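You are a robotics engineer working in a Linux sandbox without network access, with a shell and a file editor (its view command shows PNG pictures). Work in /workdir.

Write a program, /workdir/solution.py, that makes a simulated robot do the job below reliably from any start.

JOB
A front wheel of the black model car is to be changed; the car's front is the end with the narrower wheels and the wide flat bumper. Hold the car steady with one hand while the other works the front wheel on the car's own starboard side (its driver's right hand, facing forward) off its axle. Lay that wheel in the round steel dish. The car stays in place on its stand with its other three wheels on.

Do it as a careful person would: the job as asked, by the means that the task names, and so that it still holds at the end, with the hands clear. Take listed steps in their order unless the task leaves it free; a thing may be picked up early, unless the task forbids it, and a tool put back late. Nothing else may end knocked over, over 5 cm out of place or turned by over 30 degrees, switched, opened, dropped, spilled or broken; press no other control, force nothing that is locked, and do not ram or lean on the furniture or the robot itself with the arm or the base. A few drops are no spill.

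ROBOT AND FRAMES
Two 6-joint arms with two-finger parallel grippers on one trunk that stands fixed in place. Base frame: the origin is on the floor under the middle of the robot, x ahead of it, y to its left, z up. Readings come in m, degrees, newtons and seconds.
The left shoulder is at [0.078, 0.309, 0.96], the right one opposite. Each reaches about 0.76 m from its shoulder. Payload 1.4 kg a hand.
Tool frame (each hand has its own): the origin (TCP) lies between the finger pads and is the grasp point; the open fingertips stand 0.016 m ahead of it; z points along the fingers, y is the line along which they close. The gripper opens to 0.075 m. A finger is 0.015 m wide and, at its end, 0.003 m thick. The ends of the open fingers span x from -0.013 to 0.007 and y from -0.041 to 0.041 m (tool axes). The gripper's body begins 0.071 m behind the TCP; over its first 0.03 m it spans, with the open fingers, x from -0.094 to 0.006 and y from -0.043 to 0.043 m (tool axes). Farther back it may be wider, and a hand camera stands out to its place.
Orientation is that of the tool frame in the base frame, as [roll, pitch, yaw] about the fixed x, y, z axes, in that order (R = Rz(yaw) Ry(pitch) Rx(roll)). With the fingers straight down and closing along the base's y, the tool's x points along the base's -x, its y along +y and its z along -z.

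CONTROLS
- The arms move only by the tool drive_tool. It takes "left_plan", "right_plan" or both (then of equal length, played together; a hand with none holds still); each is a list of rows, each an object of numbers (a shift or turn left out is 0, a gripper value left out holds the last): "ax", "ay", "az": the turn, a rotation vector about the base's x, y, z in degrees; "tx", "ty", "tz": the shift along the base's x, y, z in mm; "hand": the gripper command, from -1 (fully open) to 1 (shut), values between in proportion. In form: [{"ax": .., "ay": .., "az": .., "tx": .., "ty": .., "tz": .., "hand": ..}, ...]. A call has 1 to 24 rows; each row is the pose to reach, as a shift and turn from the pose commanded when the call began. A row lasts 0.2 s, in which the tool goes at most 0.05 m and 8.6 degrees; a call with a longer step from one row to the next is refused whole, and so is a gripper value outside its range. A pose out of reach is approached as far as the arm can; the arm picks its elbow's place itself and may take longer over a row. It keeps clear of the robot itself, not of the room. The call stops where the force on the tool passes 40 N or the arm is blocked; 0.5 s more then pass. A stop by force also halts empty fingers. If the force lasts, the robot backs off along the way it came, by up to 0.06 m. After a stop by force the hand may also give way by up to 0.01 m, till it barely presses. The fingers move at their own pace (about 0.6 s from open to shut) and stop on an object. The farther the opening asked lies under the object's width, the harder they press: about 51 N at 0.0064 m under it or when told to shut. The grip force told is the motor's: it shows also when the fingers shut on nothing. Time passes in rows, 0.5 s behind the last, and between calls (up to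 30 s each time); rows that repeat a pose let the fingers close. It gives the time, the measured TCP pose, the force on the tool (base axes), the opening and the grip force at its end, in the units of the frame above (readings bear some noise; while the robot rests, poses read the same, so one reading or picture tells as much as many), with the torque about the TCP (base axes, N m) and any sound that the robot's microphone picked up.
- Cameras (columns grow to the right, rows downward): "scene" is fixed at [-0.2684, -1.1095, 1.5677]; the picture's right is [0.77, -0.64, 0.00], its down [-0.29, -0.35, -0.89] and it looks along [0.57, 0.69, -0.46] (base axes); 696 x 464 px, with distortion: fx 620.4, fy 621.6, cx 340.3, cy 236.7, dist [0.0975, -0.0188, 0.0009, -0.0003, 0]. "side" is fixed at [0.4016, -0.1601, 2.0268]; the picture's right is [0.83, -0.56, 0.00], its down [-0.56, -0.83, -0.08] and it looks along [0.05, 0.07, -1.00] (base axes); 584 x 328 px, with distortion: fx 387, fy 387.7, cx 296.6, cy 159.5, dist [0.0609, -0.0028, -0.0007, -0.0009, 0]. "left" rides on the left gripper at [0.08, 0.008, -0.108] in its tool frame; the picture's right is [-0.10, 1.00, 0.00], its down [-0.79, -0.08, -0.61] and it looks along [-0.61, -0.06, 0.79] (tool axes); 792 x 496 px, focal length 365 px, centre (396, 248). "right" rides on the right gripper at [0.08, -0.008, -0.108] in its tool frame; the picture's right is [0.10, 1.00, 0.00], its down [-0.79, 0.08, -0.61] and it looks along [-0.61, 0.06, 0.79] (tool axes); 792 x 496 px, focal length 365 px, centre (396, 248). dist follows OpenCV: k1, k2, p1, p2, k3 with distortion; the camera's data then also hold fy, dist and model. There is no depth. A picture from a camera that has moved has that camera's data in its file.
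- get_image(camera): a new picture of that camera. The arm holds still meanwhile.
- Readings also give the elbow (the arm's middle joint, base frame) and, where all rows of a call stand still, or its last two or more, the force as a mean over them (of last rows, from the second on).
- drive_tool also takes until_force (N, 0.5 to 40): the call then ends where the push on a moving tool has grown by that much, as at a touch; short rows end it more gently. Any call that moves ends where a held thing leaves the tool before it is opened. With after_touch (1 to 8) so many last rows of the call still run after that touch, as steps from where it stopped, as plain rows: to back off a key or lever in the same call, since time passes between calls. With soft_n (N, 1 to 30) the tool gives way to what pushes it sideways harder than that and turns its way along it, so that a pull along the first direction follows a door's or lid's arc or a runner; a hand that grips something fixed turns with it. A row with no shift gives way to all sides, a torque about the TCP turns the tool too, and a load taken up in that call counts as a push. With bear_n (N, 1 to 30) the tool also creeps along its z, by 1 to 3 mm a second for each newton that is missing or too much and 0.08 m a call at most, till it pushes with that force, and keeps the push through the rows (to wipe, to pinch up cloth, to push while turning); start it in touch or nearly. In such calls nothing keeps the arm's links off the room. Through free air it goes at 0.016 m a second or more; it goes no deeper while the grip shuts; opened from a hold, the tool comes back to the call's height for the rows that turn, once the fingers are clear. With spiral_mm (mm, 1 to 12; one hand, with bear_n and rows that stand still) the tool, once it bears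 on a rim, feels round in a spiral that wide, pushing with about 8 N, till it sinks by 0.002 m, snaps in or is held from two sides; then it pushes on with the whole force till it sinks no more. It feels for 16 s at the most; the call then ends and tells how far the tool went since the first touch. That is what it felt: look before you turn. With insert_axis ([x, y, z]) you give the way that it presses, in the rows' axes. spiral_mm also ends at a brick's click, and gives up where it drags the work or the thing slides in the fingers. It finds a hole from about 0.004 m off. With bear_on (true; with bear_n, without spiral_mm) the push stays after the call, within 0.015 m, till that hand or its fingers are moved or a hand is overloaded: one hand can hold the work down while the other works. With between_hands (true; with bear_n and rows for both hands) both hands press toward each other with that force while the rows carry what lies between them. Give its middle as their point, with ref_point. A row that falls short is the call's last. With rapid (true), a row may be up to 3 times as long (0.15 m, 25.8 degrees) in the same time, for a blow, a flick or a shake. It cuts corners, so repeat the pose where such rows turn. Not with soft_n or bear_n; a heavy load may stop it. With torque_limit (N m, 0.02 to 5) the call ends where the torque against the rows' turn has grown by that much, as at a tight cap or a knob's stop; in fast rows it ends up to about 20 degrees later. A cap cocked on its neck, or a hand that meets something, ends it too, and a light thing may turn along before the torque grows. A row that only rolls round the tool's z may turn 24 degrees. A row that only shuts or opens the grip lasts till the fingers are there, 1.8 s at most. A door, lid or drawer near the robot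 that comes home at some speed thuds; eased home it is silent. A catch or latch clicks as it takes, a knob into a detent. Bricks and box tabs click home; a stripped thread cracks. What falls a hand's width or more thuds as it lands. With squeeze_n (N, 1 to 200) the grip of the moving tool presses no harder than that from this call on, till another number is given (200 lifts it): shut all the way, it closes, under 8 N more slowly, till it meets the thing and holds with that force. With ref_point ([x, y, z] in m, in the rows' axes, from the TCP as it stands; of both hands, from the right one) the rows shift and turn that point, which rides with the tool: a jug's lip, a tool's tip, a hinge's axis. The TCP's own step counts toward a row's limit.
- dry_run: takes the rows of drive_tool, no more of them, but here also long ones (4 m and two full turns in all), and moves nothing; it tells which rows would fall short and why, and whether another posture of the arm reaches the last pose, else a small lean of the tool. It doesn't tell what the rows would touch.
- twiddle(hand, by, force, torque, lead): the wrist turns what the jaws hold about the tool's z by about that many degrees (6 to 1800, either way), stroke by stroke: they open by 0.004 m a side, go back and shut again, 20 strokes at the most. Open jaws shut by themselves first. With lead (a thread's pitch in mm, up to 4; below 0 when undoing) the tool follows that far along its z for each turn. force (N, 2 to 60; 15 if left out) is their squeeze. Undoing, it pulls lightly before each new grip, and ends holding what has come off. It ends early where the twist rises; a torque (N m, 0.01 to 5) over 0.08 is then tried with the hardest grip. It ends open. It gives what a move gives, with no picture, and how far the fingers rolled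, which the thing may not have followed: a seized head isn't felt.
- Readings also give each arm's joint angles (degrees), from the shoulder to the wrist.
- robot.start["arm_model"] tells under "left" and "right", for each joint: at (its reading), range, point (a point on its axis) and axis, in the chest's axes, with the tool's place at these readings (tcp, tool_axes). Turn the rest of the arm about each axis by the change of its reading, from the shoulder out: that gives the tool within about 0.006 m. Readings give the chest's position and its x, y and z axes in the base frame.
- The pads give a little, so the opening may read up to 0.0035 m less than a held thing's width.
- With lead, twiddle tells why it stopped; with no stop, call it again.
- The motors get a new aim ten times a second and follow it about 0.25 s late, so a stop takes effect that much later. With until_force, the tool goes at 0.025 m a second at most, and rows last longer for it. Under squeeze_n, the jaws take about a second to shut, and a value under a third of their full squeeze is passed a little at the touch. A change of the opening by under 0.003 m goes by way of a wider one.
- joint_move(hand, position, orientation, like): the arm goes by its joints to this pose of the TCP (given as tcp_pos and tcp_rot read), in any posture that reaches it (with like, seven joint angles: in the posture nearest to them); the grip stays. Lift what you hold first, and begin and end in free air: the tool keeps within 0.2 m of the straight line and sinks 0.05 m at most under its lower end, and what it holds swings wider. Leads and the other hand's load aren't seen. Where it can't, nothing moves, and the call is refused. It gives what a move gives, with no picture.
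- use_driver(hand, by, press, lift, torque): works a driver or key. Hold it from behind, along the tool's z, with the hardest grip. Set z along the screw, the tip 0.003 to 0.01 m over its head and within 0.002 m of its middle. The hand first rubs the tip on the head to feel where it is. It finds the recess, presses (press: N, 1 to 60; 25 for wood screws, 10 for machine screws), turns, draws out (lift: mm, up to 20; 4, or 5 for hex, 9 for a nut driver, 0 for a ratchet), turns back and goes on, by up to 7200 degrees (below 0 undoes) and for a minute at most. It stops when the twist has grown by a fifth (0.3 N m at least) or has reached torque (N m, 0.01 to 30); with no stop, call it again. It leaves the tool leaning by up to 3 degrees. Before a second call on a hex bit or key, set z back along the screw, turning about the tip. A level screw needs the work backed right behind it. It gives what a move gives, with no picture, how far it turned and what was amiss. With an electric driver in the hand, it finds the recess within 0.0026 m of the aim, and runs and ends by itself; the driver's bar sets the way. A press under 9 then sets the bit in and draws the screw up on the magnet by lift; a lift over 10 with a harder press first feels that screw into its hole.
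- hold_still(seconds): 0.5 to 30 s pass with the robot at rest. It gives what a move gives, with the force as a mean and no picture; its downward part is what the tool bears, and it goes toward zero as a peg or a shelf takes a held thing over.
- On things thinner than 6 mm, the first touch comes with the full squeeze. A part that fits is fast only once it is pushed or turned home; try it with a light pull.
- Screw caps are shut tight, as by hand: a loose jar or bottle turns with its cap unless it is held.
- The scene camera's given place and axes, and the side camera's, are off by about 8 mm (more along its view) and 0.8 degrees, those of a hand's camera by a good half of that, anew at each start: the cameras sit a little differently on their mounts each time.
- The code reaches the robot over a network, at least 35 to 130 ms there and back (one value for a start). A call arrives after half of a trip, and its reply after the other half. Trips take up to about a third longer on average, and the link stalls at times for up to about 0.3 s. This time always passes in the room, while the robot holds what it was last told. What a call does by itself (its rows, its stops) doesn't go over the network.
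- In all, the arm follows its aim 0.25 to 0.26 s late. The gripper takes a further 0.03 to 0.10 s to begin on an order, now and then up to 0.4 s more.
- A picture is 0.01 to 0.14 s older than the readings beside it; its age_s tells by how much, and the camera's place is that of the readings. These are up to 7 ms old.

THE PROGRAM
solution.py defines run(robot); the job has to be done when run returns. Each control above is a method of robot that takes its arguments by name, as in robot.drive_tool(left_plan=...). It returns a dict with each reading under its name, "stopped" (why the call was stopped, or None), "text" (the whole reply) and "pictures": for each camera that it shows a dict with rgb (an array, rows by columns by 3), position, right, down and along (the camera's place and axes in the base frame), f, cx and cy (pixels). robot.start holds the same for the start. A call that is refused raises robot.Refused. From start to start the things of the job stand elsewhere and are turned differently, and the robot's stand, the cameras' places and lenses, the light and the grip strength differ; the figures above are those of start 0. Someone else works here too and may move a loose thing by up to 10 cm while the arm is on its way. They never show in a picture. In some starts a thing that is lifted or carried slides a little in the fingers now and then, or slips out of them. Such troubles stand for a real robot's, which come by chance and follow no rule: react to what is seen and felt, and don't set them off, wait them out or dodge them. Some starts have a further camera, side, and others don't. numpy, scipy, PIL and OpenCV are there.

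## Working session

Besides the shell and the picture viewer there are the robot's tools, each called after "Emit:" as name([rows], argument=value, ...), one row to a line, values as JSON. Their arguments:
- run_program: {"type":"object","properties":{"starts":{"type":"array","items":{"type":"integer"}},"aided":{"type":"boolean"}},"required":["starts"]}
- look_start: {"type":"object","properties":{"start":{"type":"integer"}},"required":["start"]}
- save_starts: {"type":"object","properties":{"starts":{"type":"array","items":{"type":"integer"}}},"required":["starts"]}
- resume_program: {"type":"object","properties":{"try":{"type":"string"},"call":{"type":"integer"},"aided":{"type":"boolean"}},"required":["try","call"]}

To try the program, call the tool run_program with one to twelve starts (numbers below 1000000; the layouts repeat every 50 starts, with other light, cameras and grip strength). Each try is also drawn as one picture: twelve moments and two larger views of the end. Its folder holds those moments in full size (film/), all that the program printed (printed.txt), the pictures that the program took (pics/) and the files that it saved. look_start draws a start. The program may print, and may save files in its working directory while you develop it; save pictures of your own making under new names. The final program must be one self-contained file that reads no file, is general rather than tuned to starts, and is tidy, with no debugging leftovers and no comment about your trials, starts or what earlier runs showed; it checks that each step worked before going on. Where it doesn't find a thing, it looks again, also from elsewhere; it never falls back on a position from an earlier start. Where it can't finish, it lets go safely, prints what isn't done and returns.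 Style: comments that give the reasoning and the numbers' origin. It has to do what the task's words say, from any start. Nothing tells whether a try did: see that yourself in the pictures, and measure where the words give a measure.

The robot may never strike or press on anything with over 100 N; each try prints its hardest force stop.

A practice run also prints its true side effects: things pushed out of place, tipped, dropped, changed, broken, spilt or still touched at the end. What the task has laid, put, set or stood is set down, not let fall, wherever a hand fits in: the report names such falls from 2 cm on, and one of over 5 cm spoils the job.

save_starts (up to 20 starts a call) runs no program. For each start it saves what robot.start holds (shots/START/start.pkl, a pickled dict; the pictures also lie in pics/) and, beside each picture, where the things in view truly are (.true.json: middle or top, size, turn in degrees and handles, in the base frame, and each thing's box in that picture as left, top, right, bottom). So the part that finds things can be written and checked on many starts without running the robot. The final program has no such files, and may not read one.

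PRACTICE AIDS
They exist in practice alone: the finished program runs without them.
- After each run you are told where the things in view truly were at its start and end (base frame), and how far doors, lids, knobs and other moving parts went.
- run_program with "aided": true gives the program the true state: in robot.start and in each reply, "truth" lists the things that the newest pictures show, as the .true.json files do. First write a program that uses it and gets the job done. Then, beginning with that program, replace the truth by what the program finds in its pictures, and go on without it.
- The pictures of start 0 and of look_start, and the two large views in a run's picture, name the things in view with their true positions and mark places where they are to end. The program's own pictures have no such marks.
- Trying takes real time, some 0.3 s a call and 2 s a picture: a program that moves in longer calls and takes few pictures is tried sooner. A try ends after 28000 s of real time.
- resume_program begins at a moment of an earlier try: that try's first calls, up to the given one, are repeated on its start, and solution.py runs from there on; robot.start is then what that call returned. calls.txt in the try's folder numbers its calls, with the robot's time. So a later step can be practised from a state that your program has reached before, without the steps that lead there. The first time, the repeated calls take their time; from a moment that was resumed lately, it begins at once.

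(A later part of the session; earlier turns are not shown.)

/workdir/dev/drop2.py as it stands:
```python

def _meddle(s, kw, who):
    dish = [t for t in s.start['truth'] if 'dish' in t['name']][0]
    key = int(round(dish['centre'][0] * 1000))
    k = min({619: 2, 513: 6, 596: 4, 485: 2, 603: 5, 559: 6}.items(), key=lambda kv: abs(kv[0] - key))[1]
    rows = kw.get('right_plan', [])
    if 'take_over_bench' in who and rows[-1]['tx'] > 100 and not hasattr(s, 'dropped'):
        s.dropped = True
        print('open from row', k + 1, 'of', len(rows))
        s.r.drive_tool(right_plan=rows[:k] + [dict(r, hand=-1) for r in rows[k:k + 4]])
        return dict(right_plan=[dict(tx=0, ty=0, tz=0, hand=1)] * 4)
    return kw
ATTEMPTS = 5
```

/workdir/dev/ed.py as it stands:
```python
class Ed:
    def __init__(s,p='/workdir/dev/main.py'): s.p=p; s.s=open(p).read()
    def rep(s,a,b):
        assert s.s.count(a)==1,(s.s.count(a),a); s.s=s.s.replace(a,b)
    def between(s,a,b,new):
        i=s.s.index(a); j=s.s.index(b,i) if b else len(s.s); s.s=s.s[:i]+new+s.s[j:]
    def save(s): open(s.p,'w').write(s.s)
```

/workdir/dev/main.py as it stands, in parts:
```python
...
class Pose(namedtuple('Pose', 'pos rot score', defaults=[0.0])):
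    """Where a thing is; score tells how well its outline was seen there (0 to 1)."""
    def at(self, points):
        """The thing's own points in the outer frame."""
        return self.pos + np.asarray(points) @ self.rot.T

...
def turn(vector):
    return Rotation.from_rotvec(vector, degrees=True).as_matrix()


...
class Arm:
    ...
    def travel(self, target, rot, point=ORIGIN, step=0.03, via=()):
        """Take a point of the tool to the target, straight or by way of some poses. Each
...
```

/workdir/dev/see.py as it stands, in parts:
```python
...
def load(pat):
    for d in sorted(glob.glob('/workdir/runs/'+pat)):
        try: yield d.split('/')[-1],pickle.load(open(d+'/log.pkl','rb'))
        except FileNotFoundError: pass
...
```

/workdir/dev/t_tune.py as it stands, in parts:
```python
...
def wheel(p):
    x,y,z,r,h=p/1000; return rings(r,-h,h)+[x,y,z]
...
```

Emit:
run_program(starts=[440,449,402,403,444,401], aided=true)

```text
start 440: the program ran to its end; ended at 310 s after 161 calls; force stops 0; side effects: wheel front right on the floor; picture: runs/061_start440/film.png
truly, at the start (base frame, m): model car middle [0.534, 0.069, 0.936], turned -90.0 degrees; steel parts dish middle [0.485, -0.407, 0.871], turned -101.0 degrees; pliers middle [0.446, -0.177, 0.857], turned -153.0 degrees; front wheel middle [0.428, -0.047, 0.896], turned -86.0 degrees; body clip middle [0.481, -0.096, 0.914], turned -65.0 degrees; pliers handle middle [0.439, -0.208, 0.858], turned to 0.0 degrees (shut 0.0, open 32.0); right body post middle [0.485, -0.095, 0.909], turned to -0.0 degrees (shut -90.0, open 90.0); red battery lead middle [0.444, 0.029, 0.908]; black battery lead middle [0.45, 0.029, 0.909]; right front battery strap middle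 [0.449, 0.04, 0.895], turned -90.0 degrees; right battery plug middle [0.444, 0.06, 0.907], turned 3.0 degrees; rear wheel middle [0.412, 0.244, 0.901], turned -86.0 degrees; car power switch middle [0.49, 0.037, 0.915], slid to 0.0 (shut 0.0, open 0.004); body clip middle [0.574, -0.087, 0.914], turned -144.0 degrees; pack A connector middle [0.443, 0.084, 0.907], turned to -0.0 degrees (shut 0.0, open 40.0); left body post middle [0.576, -0.091, 0.909], turned to -0.0 degrees (shut -90.0, open 90.0)
truly, at the end (base frame, m): model car middle [0.535, 0.069, 0.936], turned -90.0 degrees; right front axle middle [0.423, -0.048, 0.896], turned to 7.2 degrees (shut 0.0, open 360.0); steel parts dish middle [0.485, -0.407, 0.871], turned -101.0 degrees; right rear axle middle [0.408, 0.243, 0.901], turned to 7.2 degrees (shut 0.0, open 360.0); rear wheel middle [0.412, 0.243, 0.901], turned -86.0 degrees; right rear battery strap middle [0.443, 0.132, 0.896], turned -90.0 degrees; pack A connector middle [0.443, 0.083, 0.907], turned to -0.0 degrees (shut 0.0, open 40.0); pinion gear middle [0.474, 0.167, 0.91], turned to 41.6 degrees (shut 0.0, open 360.0); spur gear middle [0.468, 0.2, 0.906], turned to -14.4 degrees (shut 0.0, open 360.0); right battery plug middle [0.445, 0.059, 0.907], turned 4.0 degrees; battery pack middle [0.438, 0.097, 0.9], turned -86.0 degrees; red battery lead middle [0.445, 0.028, 0.908]; right front battery strap middle [0.449, 0.039, 0.895], turned -90.0 degrees; black battery lead middle [0.451, 0.028, 0.909]; cooling fan middle [0.522, 0.085, 0.916], turned to -0.0 degrees (shut 0.0, open 360.0); right steering knuckle middle [0.434, -0.048, 0.896], turned to -0.3 degrees (shut -14.0, open 14.0)
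truly, parts that move: pliers handle turns from 0 (shut) to 32 (open) degrees: 0 at the start, 0 to 0 on the way, 0 at the end; right body post turns from -90 (shut) to 90 (open) degrees: -0 at the start, -0 to -0 on the way, -0 at the end; car power switch slides from 0 (shut) to 4 (open) mm: 0 at the start, 0 to 0 on the way, 0 at the end; pack A connector turns from 0 (shut) to 40 (open) degrees: -0 at the start, -0 to -0 on the way, -0 at the end; left body post turns from -90 (shut) to 90 (open) degrees: -0 at the start, -0 to -0 on the way, 0 at the end; spur gear turns from 0 (shut) to 360 (open) degrees: 0 at the start, -14.4 to 0 on the way, -14.4 at the end; pinion gear turns from 0 (shut) to 360 (open) degrees: -0 at the start, -0 to 41.6 on the way, 41.6 at the end; cooling fan turns from 0 (shut) to 360 (open) degrees: 0 at the start, 0 to 0 on the way, -0 at the end
open from row 3 of 13
Setback: the wheel slipped out of the jaws.
Setback: the wheel is not to be seen.
Setback: the wheel is not to be seen.
Setback: the wheel is not to be seen.
Setback: the wheel is not to be seen.
Not done: the wheel is off the car, but not in the dish.

start 449: the program ran to its end; ended at 314 s after 159 calls; force stops 0; side effects: wheel front right on the floor; picture: runs/061_start449/film.png
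truly, at the start (base frame, m): model car middle [0.584, 0.119, 0.936], turned -90.0 degrees; right front axle middle [0.472, 0.003, 0.896], turned to -0.0 degrees (shut 0.0, open 360.0); steel parts dish middle [0.619, -0.423, 0.871], turned -104.0 degrees; pack A connector middle [0.493, 0.134, 0.907], turned to -0.0 degrees (shut 0.0, open 40.0); right rear battery strap middle [0.493, 0.183, 0.896], turned -90.0 degrees; right battery plug middle [0.494, 0.11, 0.907], turned 4.0 degrees; battery pack middle [0.488, 0.148, 0.9], turned -86.0 degrees; red battery lead middle [0.494, 0.079, 0.908]; right front battery strap middle [0.499, 0.09, 0.895], turned -90.0 degrees; black battery lead middle [0.5, 0.079, 0.909]; rear wheel middle [0.462, 0.294, 0.901], turned -86.0 degrees; pinion gear middle [0.523, 0.218, 0.91], turned to -0.0 degrees (shut 0.0, open 360.0); front wheel middle [0.478, 0.003, 0.896], turned -86.0 degrees; spur gear middle [0.518, 0.251, 0.906], turned to 0.0 degrees (shut 0.0, open 360.0); right steering knuckle middle [0.484, 0.003, 0.896], turned to 0.0 degrees (shut -14.0, open 14.0); pliers middle [0.496, -0.127, 0.857], turned -153.0 degrees
truly, at the end (base frame, m): model car middle [0.584, 0.119, 0.936], turned -90.0 degrees; right front axle middle [0.472, 0.002, 0.896], turned to 7.5 degrees (shut 0.0, open 360.0); steel parts dish middle [0.619, -0.423, 0.871], turned -104.0 degrees; pack A connector middle [0.493, 0.134, 0.907], turned to -0.0 degrees (shut 0.0, open 40.0); right battery plug middle [0.494, 0.109, 0.907], turned 4.0 degrees; right rear battery strap middle [0.493, 0.182, 0.896], turned -90.0 degrees; red battery lead middle [0.494, 0.078, 0.908]; black battery lead middle [0.5, 0.078, 0.909]; battery pack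 middle [0.488, 0.148, 0.9], turned -86.0 degrees; right front battery strap middle [0.499, 0.089, 0.895], turned -90.0 degrees; right rear axle middle [0.459, 0.293, 0.901], turned to 7.5 degrees (shut 0.0, open 360.0); rear wheel middle [0.462, 0.293, 0.901], turned -86.0 degrees; pinion gear middle [0.523, 0.217, 0.91], turned to 43.2 degrees (shut 0.0, open 360.0); spur gear middle [0.518, 0.251, 0.906], turned to -15.0 degrees (shut 0.0, open 360.0); right steering knuckle middle [0.484, 0.003, 0.896], turned to -0.6 degrees (shut -14.0, open 14.0); cooling fan middle [0.572, 0.135, 0.916], turned to 0.0 degrees (shut 0.0, open 360.0)
truly, parts that move: right front axle turns from 0 (shut) to 360 (open) degrees: -0 at the start, -0 to 7.6 on the way, 7.5 at the end; pack A connector turns from 0 (shut) to 40 (open) degrees: -0 at the start, -0 to -0 on the way, -0 at the end; pinion gear turns from 0 (shut) to 360 (open) degrees: -0 at the start, -0 to 43.2 on the way, 43.2 at the end; spur gear turns from 0 (shut) to 360 (open) degrees: 0 at the start, -15 to 0 on the way, -15 at the end; right steering knuckle turns from -14 (shut) to 14 (open) degrees: 0 at the start, -0.6 to 0 on the way, -0.6 at the end; pliers handle turns from 0 (shut) to 32 (open) degrees: 0 at the start, 0 to 0 on the way, 0 at the end; cooling fan turns from 0 (shut) to 360 (open) degrees: 0 at the start, 0 to 0 on the way, 0 at the end; right body post turns from -90 (shut) to 90 (open) degrees: -0 at the start, -0 to -0 on the way, -0 at the end
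open from row 3 of 12
!! 66.2 right take_over_bench/travel [] None thud
Setback: the wheel slipped out of the jaws.
Setback: the wheel is not to be seen.
Setback: the wheel is not to be seen.
Setback: the wheel is not to be seen.
Setback: the wheel is not to be seen.
Not done: the wheel is off the car, but not in the dish.

start 402: the program ran to its end; ended at 144 s after 104 calls; force stops 0; side effects: none; picture: runs/061_start402/film.png
truly, at the start (base frame, m): model car middle [0.534, 0.019, 0.936], turned -90.0 degrees; right front axle middle [0.422, -0.097, 0.896], turned to -0.0 degrees (shut 0.0, open 360.0); steel parts dish middle [0.513, -0.467, 0.871], turned -146.0 degrees; front wheel middle [0.428, -0.097, 0.896], turned -86.0 degrees; rear wheel middle [0.412, 0.194, 0.901], turned -86.0 degrees; pliers middle [0.446, -0.227, 0.857], turned -153.0 degrees; right rear battery strap middle [0.443, 0.083, 0.896], turned -90.0 degrees; body clip middle [0.481, -0.146, 0.914], turned -65.0 degrees; pack A connector middle [0.443, 0.034, 0.907], turned to -0.0 degrees (shut 0.0, open 40.0); right body post middle [0.485, -0.145, 0.909], turned to -0.0 degrees (shut -90.0, open 90.0); right battery plug middle [0.444, 0.01, 0.907], turned 3.0 degrees; battery pack middle [0.438, 0.048, 0.9], turned -87.0 degrees; pliers handle middle [0.439, -0.258, 0.858], turned to 0.0 degrees (shut 0.0, open 32.0); pinion gear middle [0.473, 0.118, 0.91], turned to -0.0 degrees (shut 0.0, open 360.0); spur gear middle [0.468, 0.151, 0.906], turned to 0.0 degrees (shut 0.0, open 360.0); red battery lead middle [0.444, -0.021, 0.908]
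truly, at the end (base frame, m): model car middle [0.535, 0.019, 0.936], turned -90.0 degrees; right front axle middle [0.423, -0.098, 0.896], turned to 1.4 degrees (shut 0.0, open 360.0); steel parts dish middle [0.513, -0.467, 0.871], turned -146.0 degrees; rear wheel middle [0.412, 0.193, 0.901], turned -86.0 degrees; spur gear middle [0.468, 0.15, 0.906], turned to -2.8 degrees (shut 0.0, open 360.0); right rear battery strap middle [0.443, 0.082, 0.896], turned -90.0 degrees; pinion gear middle [0.474, 0.117, 0.91], turned to 7.9 degrees (shut 0.0, open 360.0); pack A connector middle [0.443, 0.033, 0.907], turned to -0.0 degrees (shut 0.0, open 40.0); battery pack middle [0.438, 0.047, 0.9], turned -86.0 degrees; right battery plug middle [0.445, 0.009, 0.907], turned 4.0 degrees; front wheel middle [0.507, -0.468, 0.881], turned -57.0 degrees; red battery lead middle [0.445, -0.022, 0.907]; right front battery strap middle [0.449, -0.011, 0.895], turned -90.0 degrees; black battery lead middle [0.451, -0.022, 0.909]; pliers handle middle [0.439, -0.258, 0.858], turned to 0.1 degrees (shut 0.0, open 32.0); car power switch middle [0.49, -0.014, 0.915], slid to 0.0 (shut 0.0, open 0.004)
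truly, parts that move: right front axle turns from 0 (shut) to 360 (open) degrees: -0 at the start, -0 to 1.4 on the way, 1.4 at the end; pack A connector turns from 0 (shut) to 40 (open) degrees: -0 at the start, -0 to -0 on the way, -0 at the end; right body post turns from -90 (shut) to 90 (open) degrees: -0 at the start, -0 to -0 on the way, -0 at the end; pliers handle turns from 0 (shut) to 32 (open) degrees: 0 at the start, 0 to 0.1 on the way, 0.1 at the end; pinion gear turns from 0 (shut) to 360 (open) degrees: -0 at the start, -0 to 7.9 on the way, 7.9 at the end; spur gear turns from 0 (shut) to 360 (open) degrees: 0 at the start, -2.8 to 0 on the way, -2.8 at the end; cooling fan turns from 0 (shut) to 360 (open) degrees: 0 at the start, 0 to 0 on the way, 0 at the end; car power switch slides from 0 (shut) to 4 (open) mm: 0 at the start, 0 to 0 on the way, 0 at the end
open from row 7 of 13
Setback: the wheel slipped out of the jaws.
The starboard front wheel is off the car and lies in the dish.

start 403: the program ran to its end; ended at 139 s after 103 calls; force stops 0; side effects: none; picture: runs/061_start403/film.png
truly, at the start (base frame, m): model car middle [0.584, 0.069, 0.936], turned -90.0 degrees; right front axle middle [0.472, -0.047, 0.896], turned to -0.0 degrees (shut 0.0, open 360.0); steel parts dish middle [0.603, -0.398, 0.871], turned -8.0 degrees; front wheel middle [0.478, -0.047, 0.896], turned -86.0 degrees; right steering knuckle middle [0.484, -0.047, 0.896], turned to 0.0 degrees (shut -14.0, open 14.0); pliers middle [0.496, -0.177, 0.857], turned -153.0 degrees; body clip middle [0.531, -0.096, 0.914], turned -65.0 degrees; red battery lead middle [0.494, 0.029, 0.908]; pliers handle middle [0.489, -0.208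, 0.858], turned to 0.0 degrees (shut 0.0, open 32.0); right body post middle [0.535, -0.095, 0.909], turned to -0.0 degrees (shut -90.0, open 90.0); black battery lead middle [0.5, 0.029, 0.909]; right front battery strap middle [0.499, 0.04, 0.895], turned -90.0 degrees; right battery plug middle [0.494, 0.06, 0.907], turned 3.0 degrees; rear wheel middle [0.462, 0.244, 0.901], turned -86.0 degrees; pack A connector middle [0.493, 0.084, 0.907], turned to -0.0 degrees (shut 0.0, open 40.0); battery pack middle [0.488, 0.098, 0.9], turned -87.0 degrees
truly, at the end (base frame, m): model car middle [0.585, 0.069, 0.936], turned -90.0 degrees; right front axle middle [0.473, -0.048, 0.896], turned to 3.7 degrees (shut 0.0, open 360.0); steel parts dish middle [0.603, -0.398, 0.871], turned -8.0 degrees; rear wheel middle [0.462, 0.243, 0.901], turned -86.0 degrees; right rear battery strap middle [0.493, 0.132, 0.896], turned -90.0 degrees; pack A connector middle [0.493, 0.083, 0.907], turned to -0.0 degrees (shut 0.0, open 40.0); pinion gear middle [0.524, 0.167, 0.91], turned to 21.1 degrees (shut 0.0, open 360.0); spur gear middle [0.518, 0.2, 0.906], turned to -7.3 degrees (shut 0.0, open 360.0); right battery plug middle [0.495, 0.059, 0.907], turned 4.0 degrees; battery pack middle [0.488, 0.097, 0.9], turned -86.0 degrees; red battery lead middle [0.495, 0.028, 0.908]; right front battery strap middle [0.499, 0.039, 0.895], turned -90.0 degrees; black battery lead middle [0.501, 0.028, 0.909]; car power switch middle [0.54, 0.036, 0.915], slid to 0.0 (shut 0.0, open 0.004); cooling fan middle [0.572, 0.085, 0.916], turned to 0.0 degrees (shut 0.0, open 360.0); right steering knuckle middle [0.484, -0.048, 0.896], turned to -0.6 degrees (shut -14.0, open 14.0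)
truly, parts that move: right front axle turns from 0 (shut) to 360 (open) degrees: -0 at the start, -0 to 3.8 on the way, 3.7 at the end; right steering knuckle turns from -14 (shut) to 14 (open) degrees: 0 at the start, -0.6 to 0 on the way, -0.6 at the end; pliers handle turns from 0 (shut) to 32 (open) degrees: 0 at the start, 0 to 0 on the way, -0 at the end; right body post turns from -90 (shut) to 90 (open) degrees: -0 at the start, -0 to -0 on the way, -0 at the end; pack A connector turns from 0 (shut) to 40 (open) degrees: -0 at the start, -0 to -0 on the way, -0 at the end; spur gear turns from 0 (shut) to 360 (open) degrees: 0 at the start, -7.3 to 0 on the way, -7.3 at the end; pinion gear turns from 0 (shut) to 360 (open) degrees: -0 at the start, -0 to 21.1 on the way, 21.1 at the end; right rear axle turns from 0 (shut) to 360 (open) degrees: -0 at the start, -0 to -0 on the way, -0 at the end
open from row 6 of 12
Setback: the wheel slipped out of the jaws.
The starboard front wheel is off the car and lies in the dish.

start 444: the program ran to its end; ended at 389 s after 194 calls; force stops 0; side effects: none; picture: runs/061_start444/film.png
truly, at the start (base frame, m): model car middle [0.634, 0.069, 0.936], turned -90.0 degrees; right front axle middle [0.522, -0.048, 0.896], turned to -0.0 degrees (shut 0.0, open 360.0); steel parts dish middle [0.596, -0.429, 0.871], turned -91.0 degrees; rear wheel middle [0.512, 0.244, 0.901], turned -86.0 degrees; right rear battery strap middle [0.543, 0.133, 0.896], turned -90.0 degrees; pack A connector middle [0.543, 0.084, 0.907], turned to -0.0 degrees (shut 0.0, open 40.0); front wheel middle [0.528, -0.047, 0.896], turned -86.0 degrees; right steering knuckle middle [0.534, -0.047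, 0.896], turned to 0.0 degrees (shut -14.0, open 14.0); right battery plug middle [0.544, 0.06, 0.907], turned 3.0 degrees; battery pack middle [0.538, 0.098, 0.9], turned -87.0 degrees; pliers middle [0.546, -0.177, 0.857], turned -153.0 degrees; red battery lead middle [0.544, 0.029, 0.908]; right front battery strap middle [0.549, 0.04, 0.895], turned -90.0 degrees; pinion gear middle [0.573, 0.168, 0.91], turned to -0.0 degrees (shut 0.0, open 360.0); spur gear middle [0.568, 0.201, 0.906], turned to 0.0 degrees (shut 0.0, open 360.0); body clip middle [0.581, -0.096, 0.914], turned -65.0 degrees
truly, at the end (base frame, m): model car middle [0.636, 0.069, 0.936], turned -89.0 degrees; right front axle middle [0.526, -0.05, 0.896], turned to 20.8 degrees (shut 0.0, open 360.0); steel parts dish middle [0.596, -0.429, 0.871], turned -91.0 degrees; rear wheel middle [0.511, 0.241, 0.901], turned -85.0 degrees; right rear battery strap middle [0.543, 0.131, 0.896], turned -89.0 degrees; pack A connector middle [0.544, 0.083, 0.907], turned to -0.0 degrees (shut 0.0, open 40.0); pinion gear middle [0.573, 0.167, 0.91], turned to 120.4 degrees (shut 0.0, open 360.0); spur gear middle [0.567, 0.2, 0.906], turned to -41.7 degrees (shut 0.0, open 360.0); right battery plug middle [0.546, 0.058, 0.907], turned 5.0 degrees; battery pack middle [0.539, 0.096, 0.9], turned -85.0 degrees; red battery lead middle [0.547, 0.027, 0.908]; right front battery strap middle [0.551, 0.038, 0.895], turned -89.0 degrees; black battery lead middle [0.553, 0.027, 0.909]; car power switch middle [0.592, 0.036, 0.915], slid to 0.0 (shut 0.0, open 0.004); cooling fan middle [0.623, 0.085, 0.916], turned to 0.0 degrees (shut 0.0, open 360.0); right steering knuckle middle [0.537, -0.049,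 0.896], turned to -0.4 degrees (shut -14.0, open 14.0)
truly, parts that move: right front axle turns from 0 (shut) to 360 (open) degrees: -0 at the start, -0 to 20.8 on the way, 20.8 at the end; pack A connector turns from 0 (shut) to 40 (open) degrees: -0 at the start, -0 to -0 on the way, -0 at the end; right steering knuckle turns from -14 (shut) to 14 (open) degrees: 0 at the start, -0.4 to 0 on the way, -0.4 at the end; pinion gear turns from 0 (shut) to 360 (open) degrees: -0 at the start, -0 to 120.4 on the way, 120.4 at the end; spur gear turns from 0 (shut) to 360 (open) degrees: 0 at the start, -41.7 to 0 on the way, -41.7 at the end; pliers handle turns from 0 (shut) to 32 (open) degrees: 0 at the start, 0 to 0 on the way, 0 at the end; right body post turns from -90 (shut) to 90 (open) degrees: -0 at the start, -0 to -0 on the way, 0 at the end; right rear axle turns from 0 (shut) to 360 (open) degrees: -0 at the start, -0 to 20.8 on the way, 20.8 at the end
open from row 5 of 10
Setback: the wheel slipped out of the jaws.
Setback: the wheel is not to be seen.
Setback: the wheel is not to be seen.
Setback: the wheel is not to be seen.
Setback: the wheel is not to be seen.
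Not done: the wheel is off the car, but not in the dish.

start 401: the program ran to its end; ended at 299 s after 226 calls; force stops 0; side effects: none; picture: runs/061_start401/film.png
truly, at the start (base frame, m): model car middle [0.584, 0.119, 0.936], turned -90.0 degrees; right front axle middle [0.472, 0.003, 0.896], turned to -0.0 degrees (shut 0.0, open 360.0); steel parts dish middle [0.559, -0.386, 0.871], turned -175.0 degrees; front wheel middle [0.478, 0.003, 0.896], turned -86.0 degrees; right steering knuckle middle [0.484, 0.003, 0.896], turned to 0.0 degrees (shut -14.0, open 14.0); pliers middle [0.496, -0.127, 0.857], turned -153.0 degrees; body clip middle [0.531, -0.046, 0.914], turned -65.0 degrees; pliers handle middle [0.489, -0.158, 0.858], turned to 0.0 degrees (shut 0.0, open 32.0); right body post middle [0.535, -0.045, 0.909], turned to -0.0 degrees (shut -90.0, open 90.0); red battery lead middle [0.494, 0.079, 0.908]; black battery lead middle [0.5, 0.079, 0.909]; right front battery strap middle [0.499, 0.09, 0.895], turned -90.0 degrees; right battery plug middle [0.494, 0.11, 0.907], turned 3.0 degrees; rear wheel middle [0.462, 0.294, 0.901], turned -86.0 degrees; pack A connector middle [0.493, 0.134, 0.907], turned to -0.0 degrees (shut 0.0, open 40.0); battery pack middle [0.488, 0.148, 0.9], turned -87.0 degrees
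truly, at the end (base frame, m): model car middle [0.603, 0.132, 0.936], turned -74.0 degrees; right front axle middle [0.526, -0.011, 0.896], turned to 13.6 degrees (shut 0.0, open 360.0); steel parts dish middle [0.559, -0.386, 0.871], turned -175.0 degrees; rear wheel middle [0.438, 0.267, 0.901], turned -71.0 degrees; right rear battery strap middle [0.497, 0.168, 0.896], turned -74.0 degrees; pack A connector middle [0.51, 0.121, 0.907], turned to -0.0 degrees (shut 0.0, open 40.0); pinion gear middle [0.517, 0.21, 0.91], turned to 78.4 degrees (shut 0.0, open 360.0); spur gear middle [0.503, 0.241, 0.906], turned to -27.1 degrees (shut 0.0, open 360.0); right battery plug middle [0.518, 0.098, 0.907], turned 19.0 degrees; battery pack middle [0.502, 0.133, 0.9], turned -71.0 degrees; red battery lead middle [0.527, 0.068, 0.908]; black battery lead middle [0.533, 0.07, 0.909]; right front battery strap middle [0.528, 0.08, 0.895], turned -74.0 degrees; car power switch middle [0.568, 0.088, 0.915], slid to 0.0 (shut 0.0, open 0.004); cooling fan middle [0.586, 0.144, 0.916], turned to 0.0 degrees (shut 0.0, open 360.0); right steering knuckle middle [0.537, -0.007, 0.896], turned to -0.4 degrees (shut -14.0, open 14.0)
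truly, parts that move: right front axle turns from 0 (shut) to 360 (open) degrees: -0 at the start, -0 to 13.9 on the way, 13.6 at the end; right steering knuckle turns from -14 (shut) to 14 (open) degrees: 0 at the start, -0.4 to 0 on the way, -0.4 at the end; pliers handle turns from 0 (shut) to 32 (open) degrees: 0 at the start, 0 to 0 on the way, 0 at the end; right body post turns from -90 (shut) to 90 (open) degrees: -0 at the start, -0 to -0 on the way, 0 at the end; pack A connector turns from 0 (shut) to 40 (open) degrees: -0 at the start, -0 to -0 on the way, -0 at the end; pinion gear turns from 0 (shut) to 360 (open) degrees: -0 at the start, -0 to 78.4 on the way, 78.4 at the end; spur gear turns from 0 (shut) to 360 (open) degrees: 0 at the start, -27.1 to 0 on the way, -27.1 at the end; car power switch slides from 0 (shut) to 4 (open) mm: 0 at the start, 0 to 0 on the way, 0 at the end
open from row 7 of 12
Setback: the wheel slipped out of the jaws.
Setback: a finger pushes the wheel ahead of it.
Setback: the jaws cannot be lined up with the wheel.
Setback: a finger pushes the wheel ahead of it.
Setback: the wheel is not to be seen.
Not done: the wheel is off the car, but not in the dish.
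```

```bash
cd /workdir && cat dev/best.py | head -30; for s in 444 401; do echo == $s; grep " r pick_up\|grip_wheel/sight LOOSE" runs/061_start$s/notes.txt | cut -c1-170 | head -48; done; python - <<'E'
import pickle
for s in (444,401):
    L=pickle.load(open(f'/workdir/runs/061_start{s}/log.pkl','rb'))
    last=None
    for i,e in enumerate(L):
        t=[(x['name'],x.get('centre'),x.get('turn',x.get('yaw'))) for x in e['truth'] or [] if x['name'] in('front wheel','model car')]
        if t!=last and i>10: print(s,i,e['tag'],t)
        last=t
E
```

```text
import sys; sys.path.insert(0,'/workdir/dev')
from see import *
ims=[]
for a in sys.argv[3:]:
    pat,which=a.split(':')
    for n,L in load(pat):
        idx=eval('list(%s)'%which) if which[0] in 'r[(' else [i for i,e in enumerate(L) if which in e['tag']]
        for i in idx:
            if i>=len(L): continue
            e=L[i]; fs={}
            for f in e['fits']:
                if f[0] and (f[0] not in fs or f[2][2]>fs[f[0]][2][2]): fs[f[0]]=f
            ims.append(('%s #%d %s %s'%(n[9:],i,e['tag'][-14:],' '.join('%.2f'%f[2][2] for f in fs.values())),draw(view(e),[(f[0],Pose(*f[2]),(0,255,255)) for f in fs.values()])[:400,100:700]))
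sheet(ims,'/workdir/pics/m1.png',int(sys.argv[1]),float(sys.argv[2]))
== 444
160.4 r pick_up/travel d[218, -8, -143] -> [0.5403, -0.4083, 0.9725] F[-3.8, -0.9, -1.6] w0.0750 q[-13, 27, 0, 77, 42, 90, 4] 
233.4 r pick_up/travel d[119, 68, -92] -> [0.451, -0.1338, 1.0182] F[-6.7, -1.7, -3.1] w0.0750 q[22, 32, 0, 53, 79, 90, 15] 
257.0 r pick_up/travel d[21, -316, -71] -> [0.3505, -0.6115, 1.0409] F[-7.1, 7.2, -7.0] w0.0750 q[-43, 30, 0, 52, 80, 91, -36] 
307.8 r pick_up/travel d[207, -6, -129] -> [0.5313, -0.4099, 0.983] F[-6.1, 0.2, -2.2] w0.0750 q[-14, 28, 0, 72, 48, 89, 4] 
319.9 r pick_up/travel d[118, 68, -91] -> [0.4532, -0.1294, 1.0187] F[-10.5, -4.2, -5.6] w0.0750 q[22, 33, 0, 52, 79, 90, 19] 
== 401
91.6 r pick_up/travel d[225, 195, -86] -> [0.5522, -0.207, 1.0287] F[-3.8, -1.3, -2.5] w0.0749 q[16, 24, 0, 73, 51, 91, -79] 
101.6 r pick_up/travel d[12, 78, -57] -> [0.5641, -0.1254, 0.9629] F[5.9, 2.1, 2.1] w0.0749 q[16, 41, 0, 56, 54, 88, 41] 
107.6 r pick_up/grip_wheel/sight/settle/travel d[18, 7, -39] -> [0.5819, -0.1218, 0.9335] F[-13.4, -4.2, -2.5] w0.0749 q[17, 46, 0, 53, 50, 88, 24] 
108.4 r pick_up/grip_wheel/sight/settle/nudge d[0, 2, -5] -> [0.5845, -0.1195, 0.9336] F[-2.0, -0.9, 0.3] w0.0749 q[17, 47, 0, 53, 49, 88, 24] 
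109.1 r pick_up/grip_wheel/sight/settle/nudge d[-1, 1, -5] -> [0.5834, -0.1186, 0.9257] F[8.3, 2.5, 2.6] w0.0749 q[17, 47, 0, 55, 47, 88, 24] 
109.9 r pick_up/grip_wheel/sight/settle/nudge d[-1, 0, -1] -> [0.5825, -0.1179, 0.9222] F[3.3, 0.9, 2.0] w0.0749 q[17, 47, 0, 55, 47, 88, 24] 
    #19 pick_up/grip_wheel/sight LOOSE_WHEEL [ 0.6107 -0.109   0.8774] 0.71 d[ 1.  3. -5.] r[11.5 99.9  4.2]
111.3 r pick_up/grip_wheel/settle/travel d[-35, 3, 5] -> [0.5463, -0.1157, 0.9182] F[1.9, -0.2, -0.6] w0.0749 q[19, 39, 0, 69, 43, 90, 24] 
112.0 r pick_up/grip_wheel/settle/nudge d[1, 0, 5] -> [0.5456, -0.1157, 0.9201] F[-1.2, -1.2, -2.3] w0.0749 q[19, 39, 0, 68, 44, 90, 24] 
112.8 r pick_up/grip_wheel/settle/nudge d[2, 0, 5] -> [0.5494, -0.1142, 0.9306] F[-4.3, -2.2, -2.3] w0.0749 q[19, 39, 0, 66, 45, 90, 24] 
113.5 r pick_up/grip_wheel/settle/nudge d[-1, -1, -3] -> [0.5495, -0.1141, 0.9307] F[2.5, -0.8, 0.3] w0.0749 q[19, 39, 0, 66, 45, 90, 24] 
114.3 r pick_up/grip_wheel/settle/nudge d[-1, -1, -3] -> [0.5467, -0.1149, 0.9243] F[6.1, 1.5, 0.8] w0.0749 q[19, 39, 0, 67, 44, 90, 24] 
115.7 r pick_up/grip_wheel/sight/settle/travel d[31, 6, -32] -> [0.5751, -0.1089, 0.9016] F[-13.2, -5.0, -1.5] w0.0749 q[18, 46, 0, 61, 42, 90, 24] 
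116.5 r pick_up/grip_wheel/sight/settle/nudge d[1, 0, -5] -> [0.5762, -0.1095, 0.8985] F[-4.0, -1.1, 1.4] w0.0749 q[18, 46, 0, 61, 42, 90, 24] 
117.3 r pick_up/grip_wheel/sight/settle/nudge d[1, 0, -4] -> [0.5777, -0.1101, 0.8983] F[-2.5, -1.0, 3.1] w0.0749 q[18, 47, 0, 61, 42, 90, 24] 
118.2 r pick_up/grip_wheel/sight/settle/nudge d[0, 1, -4] -> [0.5779, -0.1098, 0.8981] F[-4.1, -0.5, 3.1] w0.0749 q[18, 47, 0, 61, 42, 90, 24] 
119.0 r pick_up/grip_wheel/sight/settle/nudge d[0, 0, -4] -> [0.5778, -0.1089, 0.8975] F[-3.0, -1.6, 5.8] w0.0749 q[18, 46, 0, 61, 42, 90, 24] 
    #20 pick_up/grip_wheel/sight LOOSE_WHEEL [ 0.612  -0.1114  0.8761] 0.68 d[ 1. -2. -1.] r[ 13.6 100.7   4.5]
120.4 r pick_up/grip_wheel/travel d[31, -3, -11] -> [0.6107, -0.1072, 0.8966] F[-14.1, -4.1, 3.5] w0.0749 q[17, 56, 0, 44, 48, 88, 23] 
121.3 r pick_up/grip_wheel/sight/settle/travel d[-10, -4, -10] -> [0.6108, -0.1068, 0.8965] F[7.6, 2.0, 10.8] w0.0749 q[17, 55, 0, 46, 46, 88, 23] 
122.1 r pick_up/grip_wheel/sight/settle/nudge d[-3, -2, -3] -> [0.6104, -0.1067, 0.8963] F[8.5, 0.7, 8.5] w0.0749 q[17, 54, 0, 50, 44, 88, 23] 
123.1 r pick_up/grip_wheel/sight/settle/nudge d[-3, -2, -3] -> [0.6104, -0.108, 0.896] F[6.9, 2.1, 10.6] w0.0749 q[17, 52, 0, 52, 41, 88, 23] 
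123.8 r pick_up/grip_wheel/sight/settle/nudge d[-3, -1, -3] -> [0.6104, -0.1083, 0.8953] F[3.9, 1.2, 12.3] w0.0749 q[17, 51, 0, 55, 39, 88, 23] 
124.6 r pick_up/grip_wheel/sight/settle/nudge d[-3, -1, -3] -> [0.6101, -0.1082, 0.8953] F[6.4, 2.5, 10.6] w0.0749 q[17, 50, 0, 57, 37, 88, 23] 
125.9 r pick_up/grip_wheel/sight/settle/nudge d[22, 9, 23] -> [0.612, -0.1066, 0.8969] F[-2.9, -1.6, 5.5] w0.0749 q[17, 59, 0, 38, 52, 88, 23] 
    #21 pick_up/grip_wheel/sight LOOSE_WHEEL [ 0.6212 -0.1027  0.8818] 0.65 d[9. 9. 6.] r[ 11.7 103.8   3.9]
126.8 r pick_up/grip_wheel/sight/settle/travel d[-2, 4, -5] -> [0.6116, -0.1039, 0.897] F[4.0, -1.2, 8.8] w0.0749 q[18, 59, 0, 38, 52, 89, 23] 
127.6 r pick_up/grip_wheel/sight/settle/nudge d[-1, 1, -3] -> [0.6115, -0.1037, 0.8968] F[4.8, -0.2, 9.6] w0.0749 q[18, 58, 0, 40, 51, 89, 23] 
128.3 r pick_up/grip_wheel/sight/settle/nudge d[-1, 1, -3] -> [0.6117, -0.1035, 0.8966] F[6.3, 0.2, 11.5] w0.0749 q[18, 58, 0, 41, 50, 89, 24] 
129.1 r pick_up/grip_wheel/sight/settle/nudge d[-1, 0, -3] -> [0.6121, -0.1032, 0.8965] F[3.4, -1.3, 12.5] w0.0749 q[18, 58, 0, 42, 49, 89, 24] 
129.8 r pick_up/grip_wheel/sight/settle/nudge d[-1, 0, -3] -> [0.6122, -0.1031, 0.8962] F[1.9, -1.0, 12.0] w0.0749 q[18, 57, 0, 43, 48, 89, 24] 
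    #22 pick_up/grip_wheel/sight LOOSE_WHEEL [ 0.6259 -0.1008  0.8766] 0.65 d[ 5.  2. -5.] r[ 10.7 101.4   3.5]
144.4 r pick_up/travel d[198, 236, -66] -> [0.5233, -0.1637, 1.0487] F[-9.0, -1.3, -4.8] w0.0749 q[11, 23, 0, 68, 56, 89, 64] 
151.4 r pick_up/travel d[73, 41, -102] -> [0.5983, -0.1245, 0.9493] F[-11.4, -3.6, -3.2] w0.0749 q[17, 43, 0, 58, 41, 90, 8] 
157.7 r pick_up/grip_wheel/sight/settle/travel d[11, 17, -40] -> [0.6113, -0.1067, 0.9091] F[-2.3, -1.4, 0.2] w0.0749 q[19, 50, 0, 54, 39, 90, 6] 
158.4 r pick_up/grip_wheel/sight/settle/nudge d[-1, 0, 0] -> [0.6114, -0.1067, 0.9092] F[0.2, -0.3, 0.4] w0.0749 q[19, 50, 0, 54, 39, 90, 6] 
159.2 r pick_up/grip_wheel/sight/settle/nudge d[-1, 0, 0] -> [0.6104, -0.1071, 0.9049] F[6.5, 1.9, 1.3] w0.0749 q[19, 50, 0, 55, 38, 90, 6] 
159.9 r pick_up/grip_wheel/sight/settle/nudge d[-1, 0, 3] -> [0.6103, -0.107, 0.905] F[2.7, 0.5, 0.9] w0.0749 q[19, 50, 0, 55, 38, 90, 6] 
160.7 r pick_up/grip_wheel/sight/settle/nudge d[-1, 0, 3] -> [0.6102, -0.1071, 0.9053] F[1.8, 0.6, -2.2] w0.0749 q[19, 50, 0, 55, 38, 90, 6] 
    #27 pick_up/grip_wheel/sight LOOSE_WHEEL [ 0.6373 -0.1002  0.8726] 0.75 d[-3. -3.  1.] r[ 4.6 93.8 -1.1]
162.3 r pick_up/grip_wheel/settle/travel d[-39, -12, 8] -> [0.5695, -0.1206, 0.9133] F[8.0, 1.8, 0.3] w0.0749 q[19, 38, 0, 73, 33, 90, 5] 
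163.7 r pick_up/grip_wheel/sight/settle/travel d[35, 12, -30] -> [0.6018, -0.107, 0.9037] F[-10.6, -4.5, 1.2] w0.0749 q[19, 46, 0, 64, 32, 90, 5] 
164.6 r pick_up/grip_wheel/sight/settle/nudge d[1, 0, -5] -> [0.604, -0.1071, 0.9036] F[-3.8, -1.7, 3.8] w0.0749 q[19, 46, 0, 64, 31, 90, 5] 
165.4 r pick_up/grip_wheel/sight/settle/nudge d[0, 0, -5] -> [0.606, -0.1063, 0.9033] F[-0.8, -0.1, 4.2] w0.0749 q[19, 46, 0, 64, 31, 90, 5] 
166.1 r pick_up/grip_wheel/sight/settle/nudge d[0, -1, -5] -> [0.6082, -0.1061, 0.903] F[1.3, 0.2, 6.9] w0.0749 q[19, 46, 0, 64, 30, 90, 5] 
166.9 r pick_up/grip_wheel/sight/settle/nudge d[-1, -1, -5] -> [0.6087, -0.1061, 0.9026] F[0.3, -0.9, 7.5] w0.0749 q[19, 46, 0, 65, 28, 90, 5] 
168.2 r pick_up/grip_wheel/sight/settle/nudge d[5, 5, 39] -> [0.6076, -0.1046, 0.9113] F[-8.1, -2.8, -2.9] w0.0749 q[19, 48, 0, 58, 36, 90, 5] 
    #28 pick_up/grip_wheel/sight LOOSE_WHEEL [ 0.6374 -0.0997  0.8714] 0.72 d[ 0.  1. -1.] r[ 5.6 94.1 -1.3]
444 11 grip_wheel/sight [('model car', [0.634, 0.069, 0.936], -90.0), ('front wheel', [0.528, -0.047, 0.896], -87.0)]
444 15 wheel_in_dish/find_dish [('model car', [0.635, 0.069, 0.936], -90.0)]
444 17 spot_fallen_wheels/look_past_car [('model car', [0.635, 0.069, 0.936], -90.0), ('front wheel', [0.559, -0.091, 0.914], -3.0)]
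444 19 spot_fallen_wheels/look_past_car [('model car', [0.635, 0.069, 0.936], -90.0)]
444 21 calibrate [('model car', [0.635, 0.069, 0.936], -90.0), ('front wheel', [0.559, -0.091, 0.914], -3.0)]
444 26 wheel_in_dish/find_dish [('model car', [0.635, 0.069, 0.936], -90.0)]
444 29 spot_fallen_wheels/look_past_car [('model car', [0.635, 0.069, 0.936], -90.0), ('front wheel', [0.559, -0.091, 0.914], -3.0)]
444 30 spot_fallen_wheels/look_past_car [('model car', [0.635, 0.069, 0.936], -90.0)]
444 33 calibrate [('model car', [0.635, 0.069, 0.936], -90.0), ('front wheel', [0.559, -0.091, 0.914], -3.0)]
444 37 face_wheel [('model car', [0.636, 0.069, 0.936], -89.0), ('front wheel', [0.562, -0.092, 0.914], -2.0)]
444 38 wheel_in_dish/find_dish [('model car', [0.636, 0.069, 0.936], -89.0)]
444 40 spot_fallen_wheels/look_past_car [('model car', [0.636, 0.069, 0.936], -89.0), ('front wheel', [0.562, -0.092, 0.914], -2.0)]
444 42 spot_fallen_wheels/look_past_car [('model car', [0.636, 0.069, 0.936], -89.0)]
444 46 calibrate [('model car', [0.636, 0.069, 0.936], -89.0), ('front wheel', [0.562, -0.092, 0.914], -2.0)]
444 51 wheel_in_dish/find_dish [('model car', [0.636, 0.069, 0.936], -89.0)]
444 54 spot_fallen_wheels/look_past_car [('model car', [0.636, 0.069, 0.936], -89.0), ('front wheel', [0.562, -0.092, 0.914], -2.0)]
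444 56 spot_fallen_wheels/look_past_car [('model car', [0.636, 0.069, 0.936], -89.0)]
444 59 calibrate [('model car', [0.636, 0.069, 0.936], -89.0), ('front wheel', [0.562, -0.092, 0.914], -2.0)]
444 63 face_wheel [('model car', [0.636, 0.069, 0.936], -89.0), ('front wheel', [0.563, -0.093, 0.914], -2.0)]
401 11 grip_wheel/sight [('model car', [0.585, 0.119, 0.936], -90.0), ('front wheel', [0.479, 0.002, 0.896], -87.0)]
401 15 wheel_in_dish/find_dish [('model car', [0.585, 0.119, 0.936], -90.0)]
401 17 pick_up/look_past_car [('model car', [0.585, 0.119, 0.936], -90.0), ('front wheel', [0.601, -0.115, 0.874], -117.0)]
401 18 pick_up/look_past_car [('model car', [0.585, 0.119, 0.936], -90.0), ('front wheel', [0.601, -0.115, 0.874], -117.0), ('front wheel', [0.682, 0.015, 0.896], 93.0)]
401 20 pick_up/grip_wheel/sight [('model car', [0.585, 0.119, 0.936], -90.0), ('front wheel', [0.605, -0.115, 0.873], -112.0), ('front wheel', [0.682, 0.015, 0.896], 93.0)]
401 21 pick_up/grip_wheel/sight [('model car', [0.593, 0.122, 0.936], -84.0), ('front wheel', [0.629, -0.108, 0.868], -109.0), ('front wheel', [0.7, 0.029, 0.896], 99.0)]
401 22 pick_up/grip_wheel/sight [('model car', [0.594, 0.123, 0.936], -83.0), ('front wheel', [0.63, -0.108, 0.868], -109.0), ('front wheel', [0.701, 0.03, 0.896], 100.0)]
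401 23 wheel_in_dish/find_dish [('model car', [0.594, 0.123, 0.936], -83.0)]
401 25 pick_up/look_past_car [('model car', [0.594, 0.123, 0.936], -83.0), ('front wheel', [0.63, -0.108, 0.867], -109.0)]
401 26 pick_up/look_past_car [('model car', [0.594, 0.123, 0.936], -83.0), ('front wheel', [0.63, -0.108, 0.867], -109.0), ('front wheel', [0.701, 0.031, 0.896], 100.0)]
401 28 pick_up/grip_wheel/sight [('model car', [0.595, 0.123, 0.936], -83.0), ('front wheel', [0.63, -0.107, 0.867], -110.0), ('front wheel', [0.703, 0.032, 0.896], 100.0)]
401 29 pick_up/grip_wheel/sight [('model car', [0.596, 0.124, 0.936], -82.0), ('front wheel', [0.631, -0.108, 0.867], -109.0), ('front wheel', [0.705, 0.035, 0.896], 101.0)]
401 30 pick_up/grip_wheel/sight [('model car', [0.596, 0.124, 0.936], -82.0), ('front wheel', [0.631, -0.108, 0.867], -109.0), ('front wheel', [0.706, 0.035, 0.896], 101.0)]
401 31 pick_up/grip_wheel/sight [('model car', [0.596, 0.125, 0.936], -81.0), ('front wheel', [0.631, -0.108, 0.867], -109.0), ('front wheel', [0.707, 0.036, 0.896], 102.0)]
401 32 wheel_in_dish/find_dish [('model car', [0.596, 0.125, 0.936], -81.0)]
401 34 pick_up/look_past_car [('model car', [0.596, 0.125, 0.936], -81.0), ('front wheel', [0.63, -0.108, 0.867], -111.0)]
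401 35 pick_up/look_past_car [('model car', [0.596, 0.125, 0.936], -81.0), ('front wheel', [0.63, -0.108, 0.867], -111.0), ('front wheel', [0.707, 0.036, 0.896], 102.0)]
401 37 pick_up/grip_wheel/sight [('model car', [0.597, 0.125, 0.936], -81.0), ('front wheel', [0.631, -0.108, 0.867], -111.0), ('front wheel', [0.708, 0.038, 0.896], 102.0)]
401 38 pick_up/grip_wheel/sight [('model car', [0.599, 0.127, 0.936], -78.0), ('front wheel', [0.633, -0.108, 0.867], -112.0), ('front wheel', [0.714, 0.045, 0.896], 105.0)]
401 39 pick_up/grip_wheel/sight [('model car', [0.599, 0.128, 0.936], -78.0), ('front wheel', [0.633, -0.108, 0.867], -113.0), ('front wheel', [0.715, 0.046, 0.896], 105.0)]
401 40 wheel_in_dish/find_dish [('model car', [0.599, 0.128, 0.936], -78.0)]
401 42 pick_up/look_past_car [('model car', [0.599, 0.128, 0.936], -78.0), ('front wheel', [0.633, -0.108, 0.867], -113.0)]
401 44 pick_up/grip_wheel/sight [('model car', [0.599, 0.128, 0.936], -78.0), ('front wheel', [0.633, -0.108, 0.867], -113.0), ('front wheel', [0.715, 0.046, 0.896], 105.0)]
401 45 pick_up/grip_wheel/sight [('model car', [0.6, 0.129, 0.936], -77.0), ('front wheel', [0.635, -0.108, 0.868], -113.0), ('front wheel', [0.718, 0.05, 0.896], 106.0)]
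401 46 pick_up/grip_wheel/sight [('model car', [0.602, 0.131, 0.936], -75.0), ('front wheel', [0.638, -0.107, 0.868], -111.0), ('front wheel', [0.722, 0.055, 0.896], 108.0)]
401 47 pick_up/grip_wheel/sight [('model car', [0.603, 0.132, 0.936], -74.0), ('front wheel', [0.639, -0.108, 0.867], -112.0), ('front wheel', [0.724, 0.058, 0.896], 109.0)]
```

```bash
cd /workdir && python - <<'E'
import sys; sys.path.insert(0,'dev')
from ed import Ed
e=Ed()
e.between("    # Round the axle's end, then across","# ------------------------------------------------------ laying",
'''    # Round the axle's end, then across the bumper's corner and well beyond it, so that there
    # is room for the fingers round a fallen wheel. The height clears the dish's rim.
    via = [Pose(seat.at((-0.043, -0.037, 0.037)), turn(aft * 10) @ rot),
           Pose(seat.at((0.058, -0.155, 0.040)), turn(aft * 33) @ rot)]
    arm.travel(seat.at((0.08, -0.19, 0.042)), turn(aft * 90) @ rot, arm.held.pos, 0.04, via)


''')
e.save()
E
awk 'length>100' dev/main.py
sed -i 's/{619: 2, 513: 6, 596: 4, 485: 2, 603: 5, 559: 6}/{619: 5, 513: 8, 596: 4, 485: 5, 603: 4, 559: 6}/' dev/drop2.py
cat dev/main.py dev/harness.py dev/drop2.py > solution.py
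```

```text
(no output)
```

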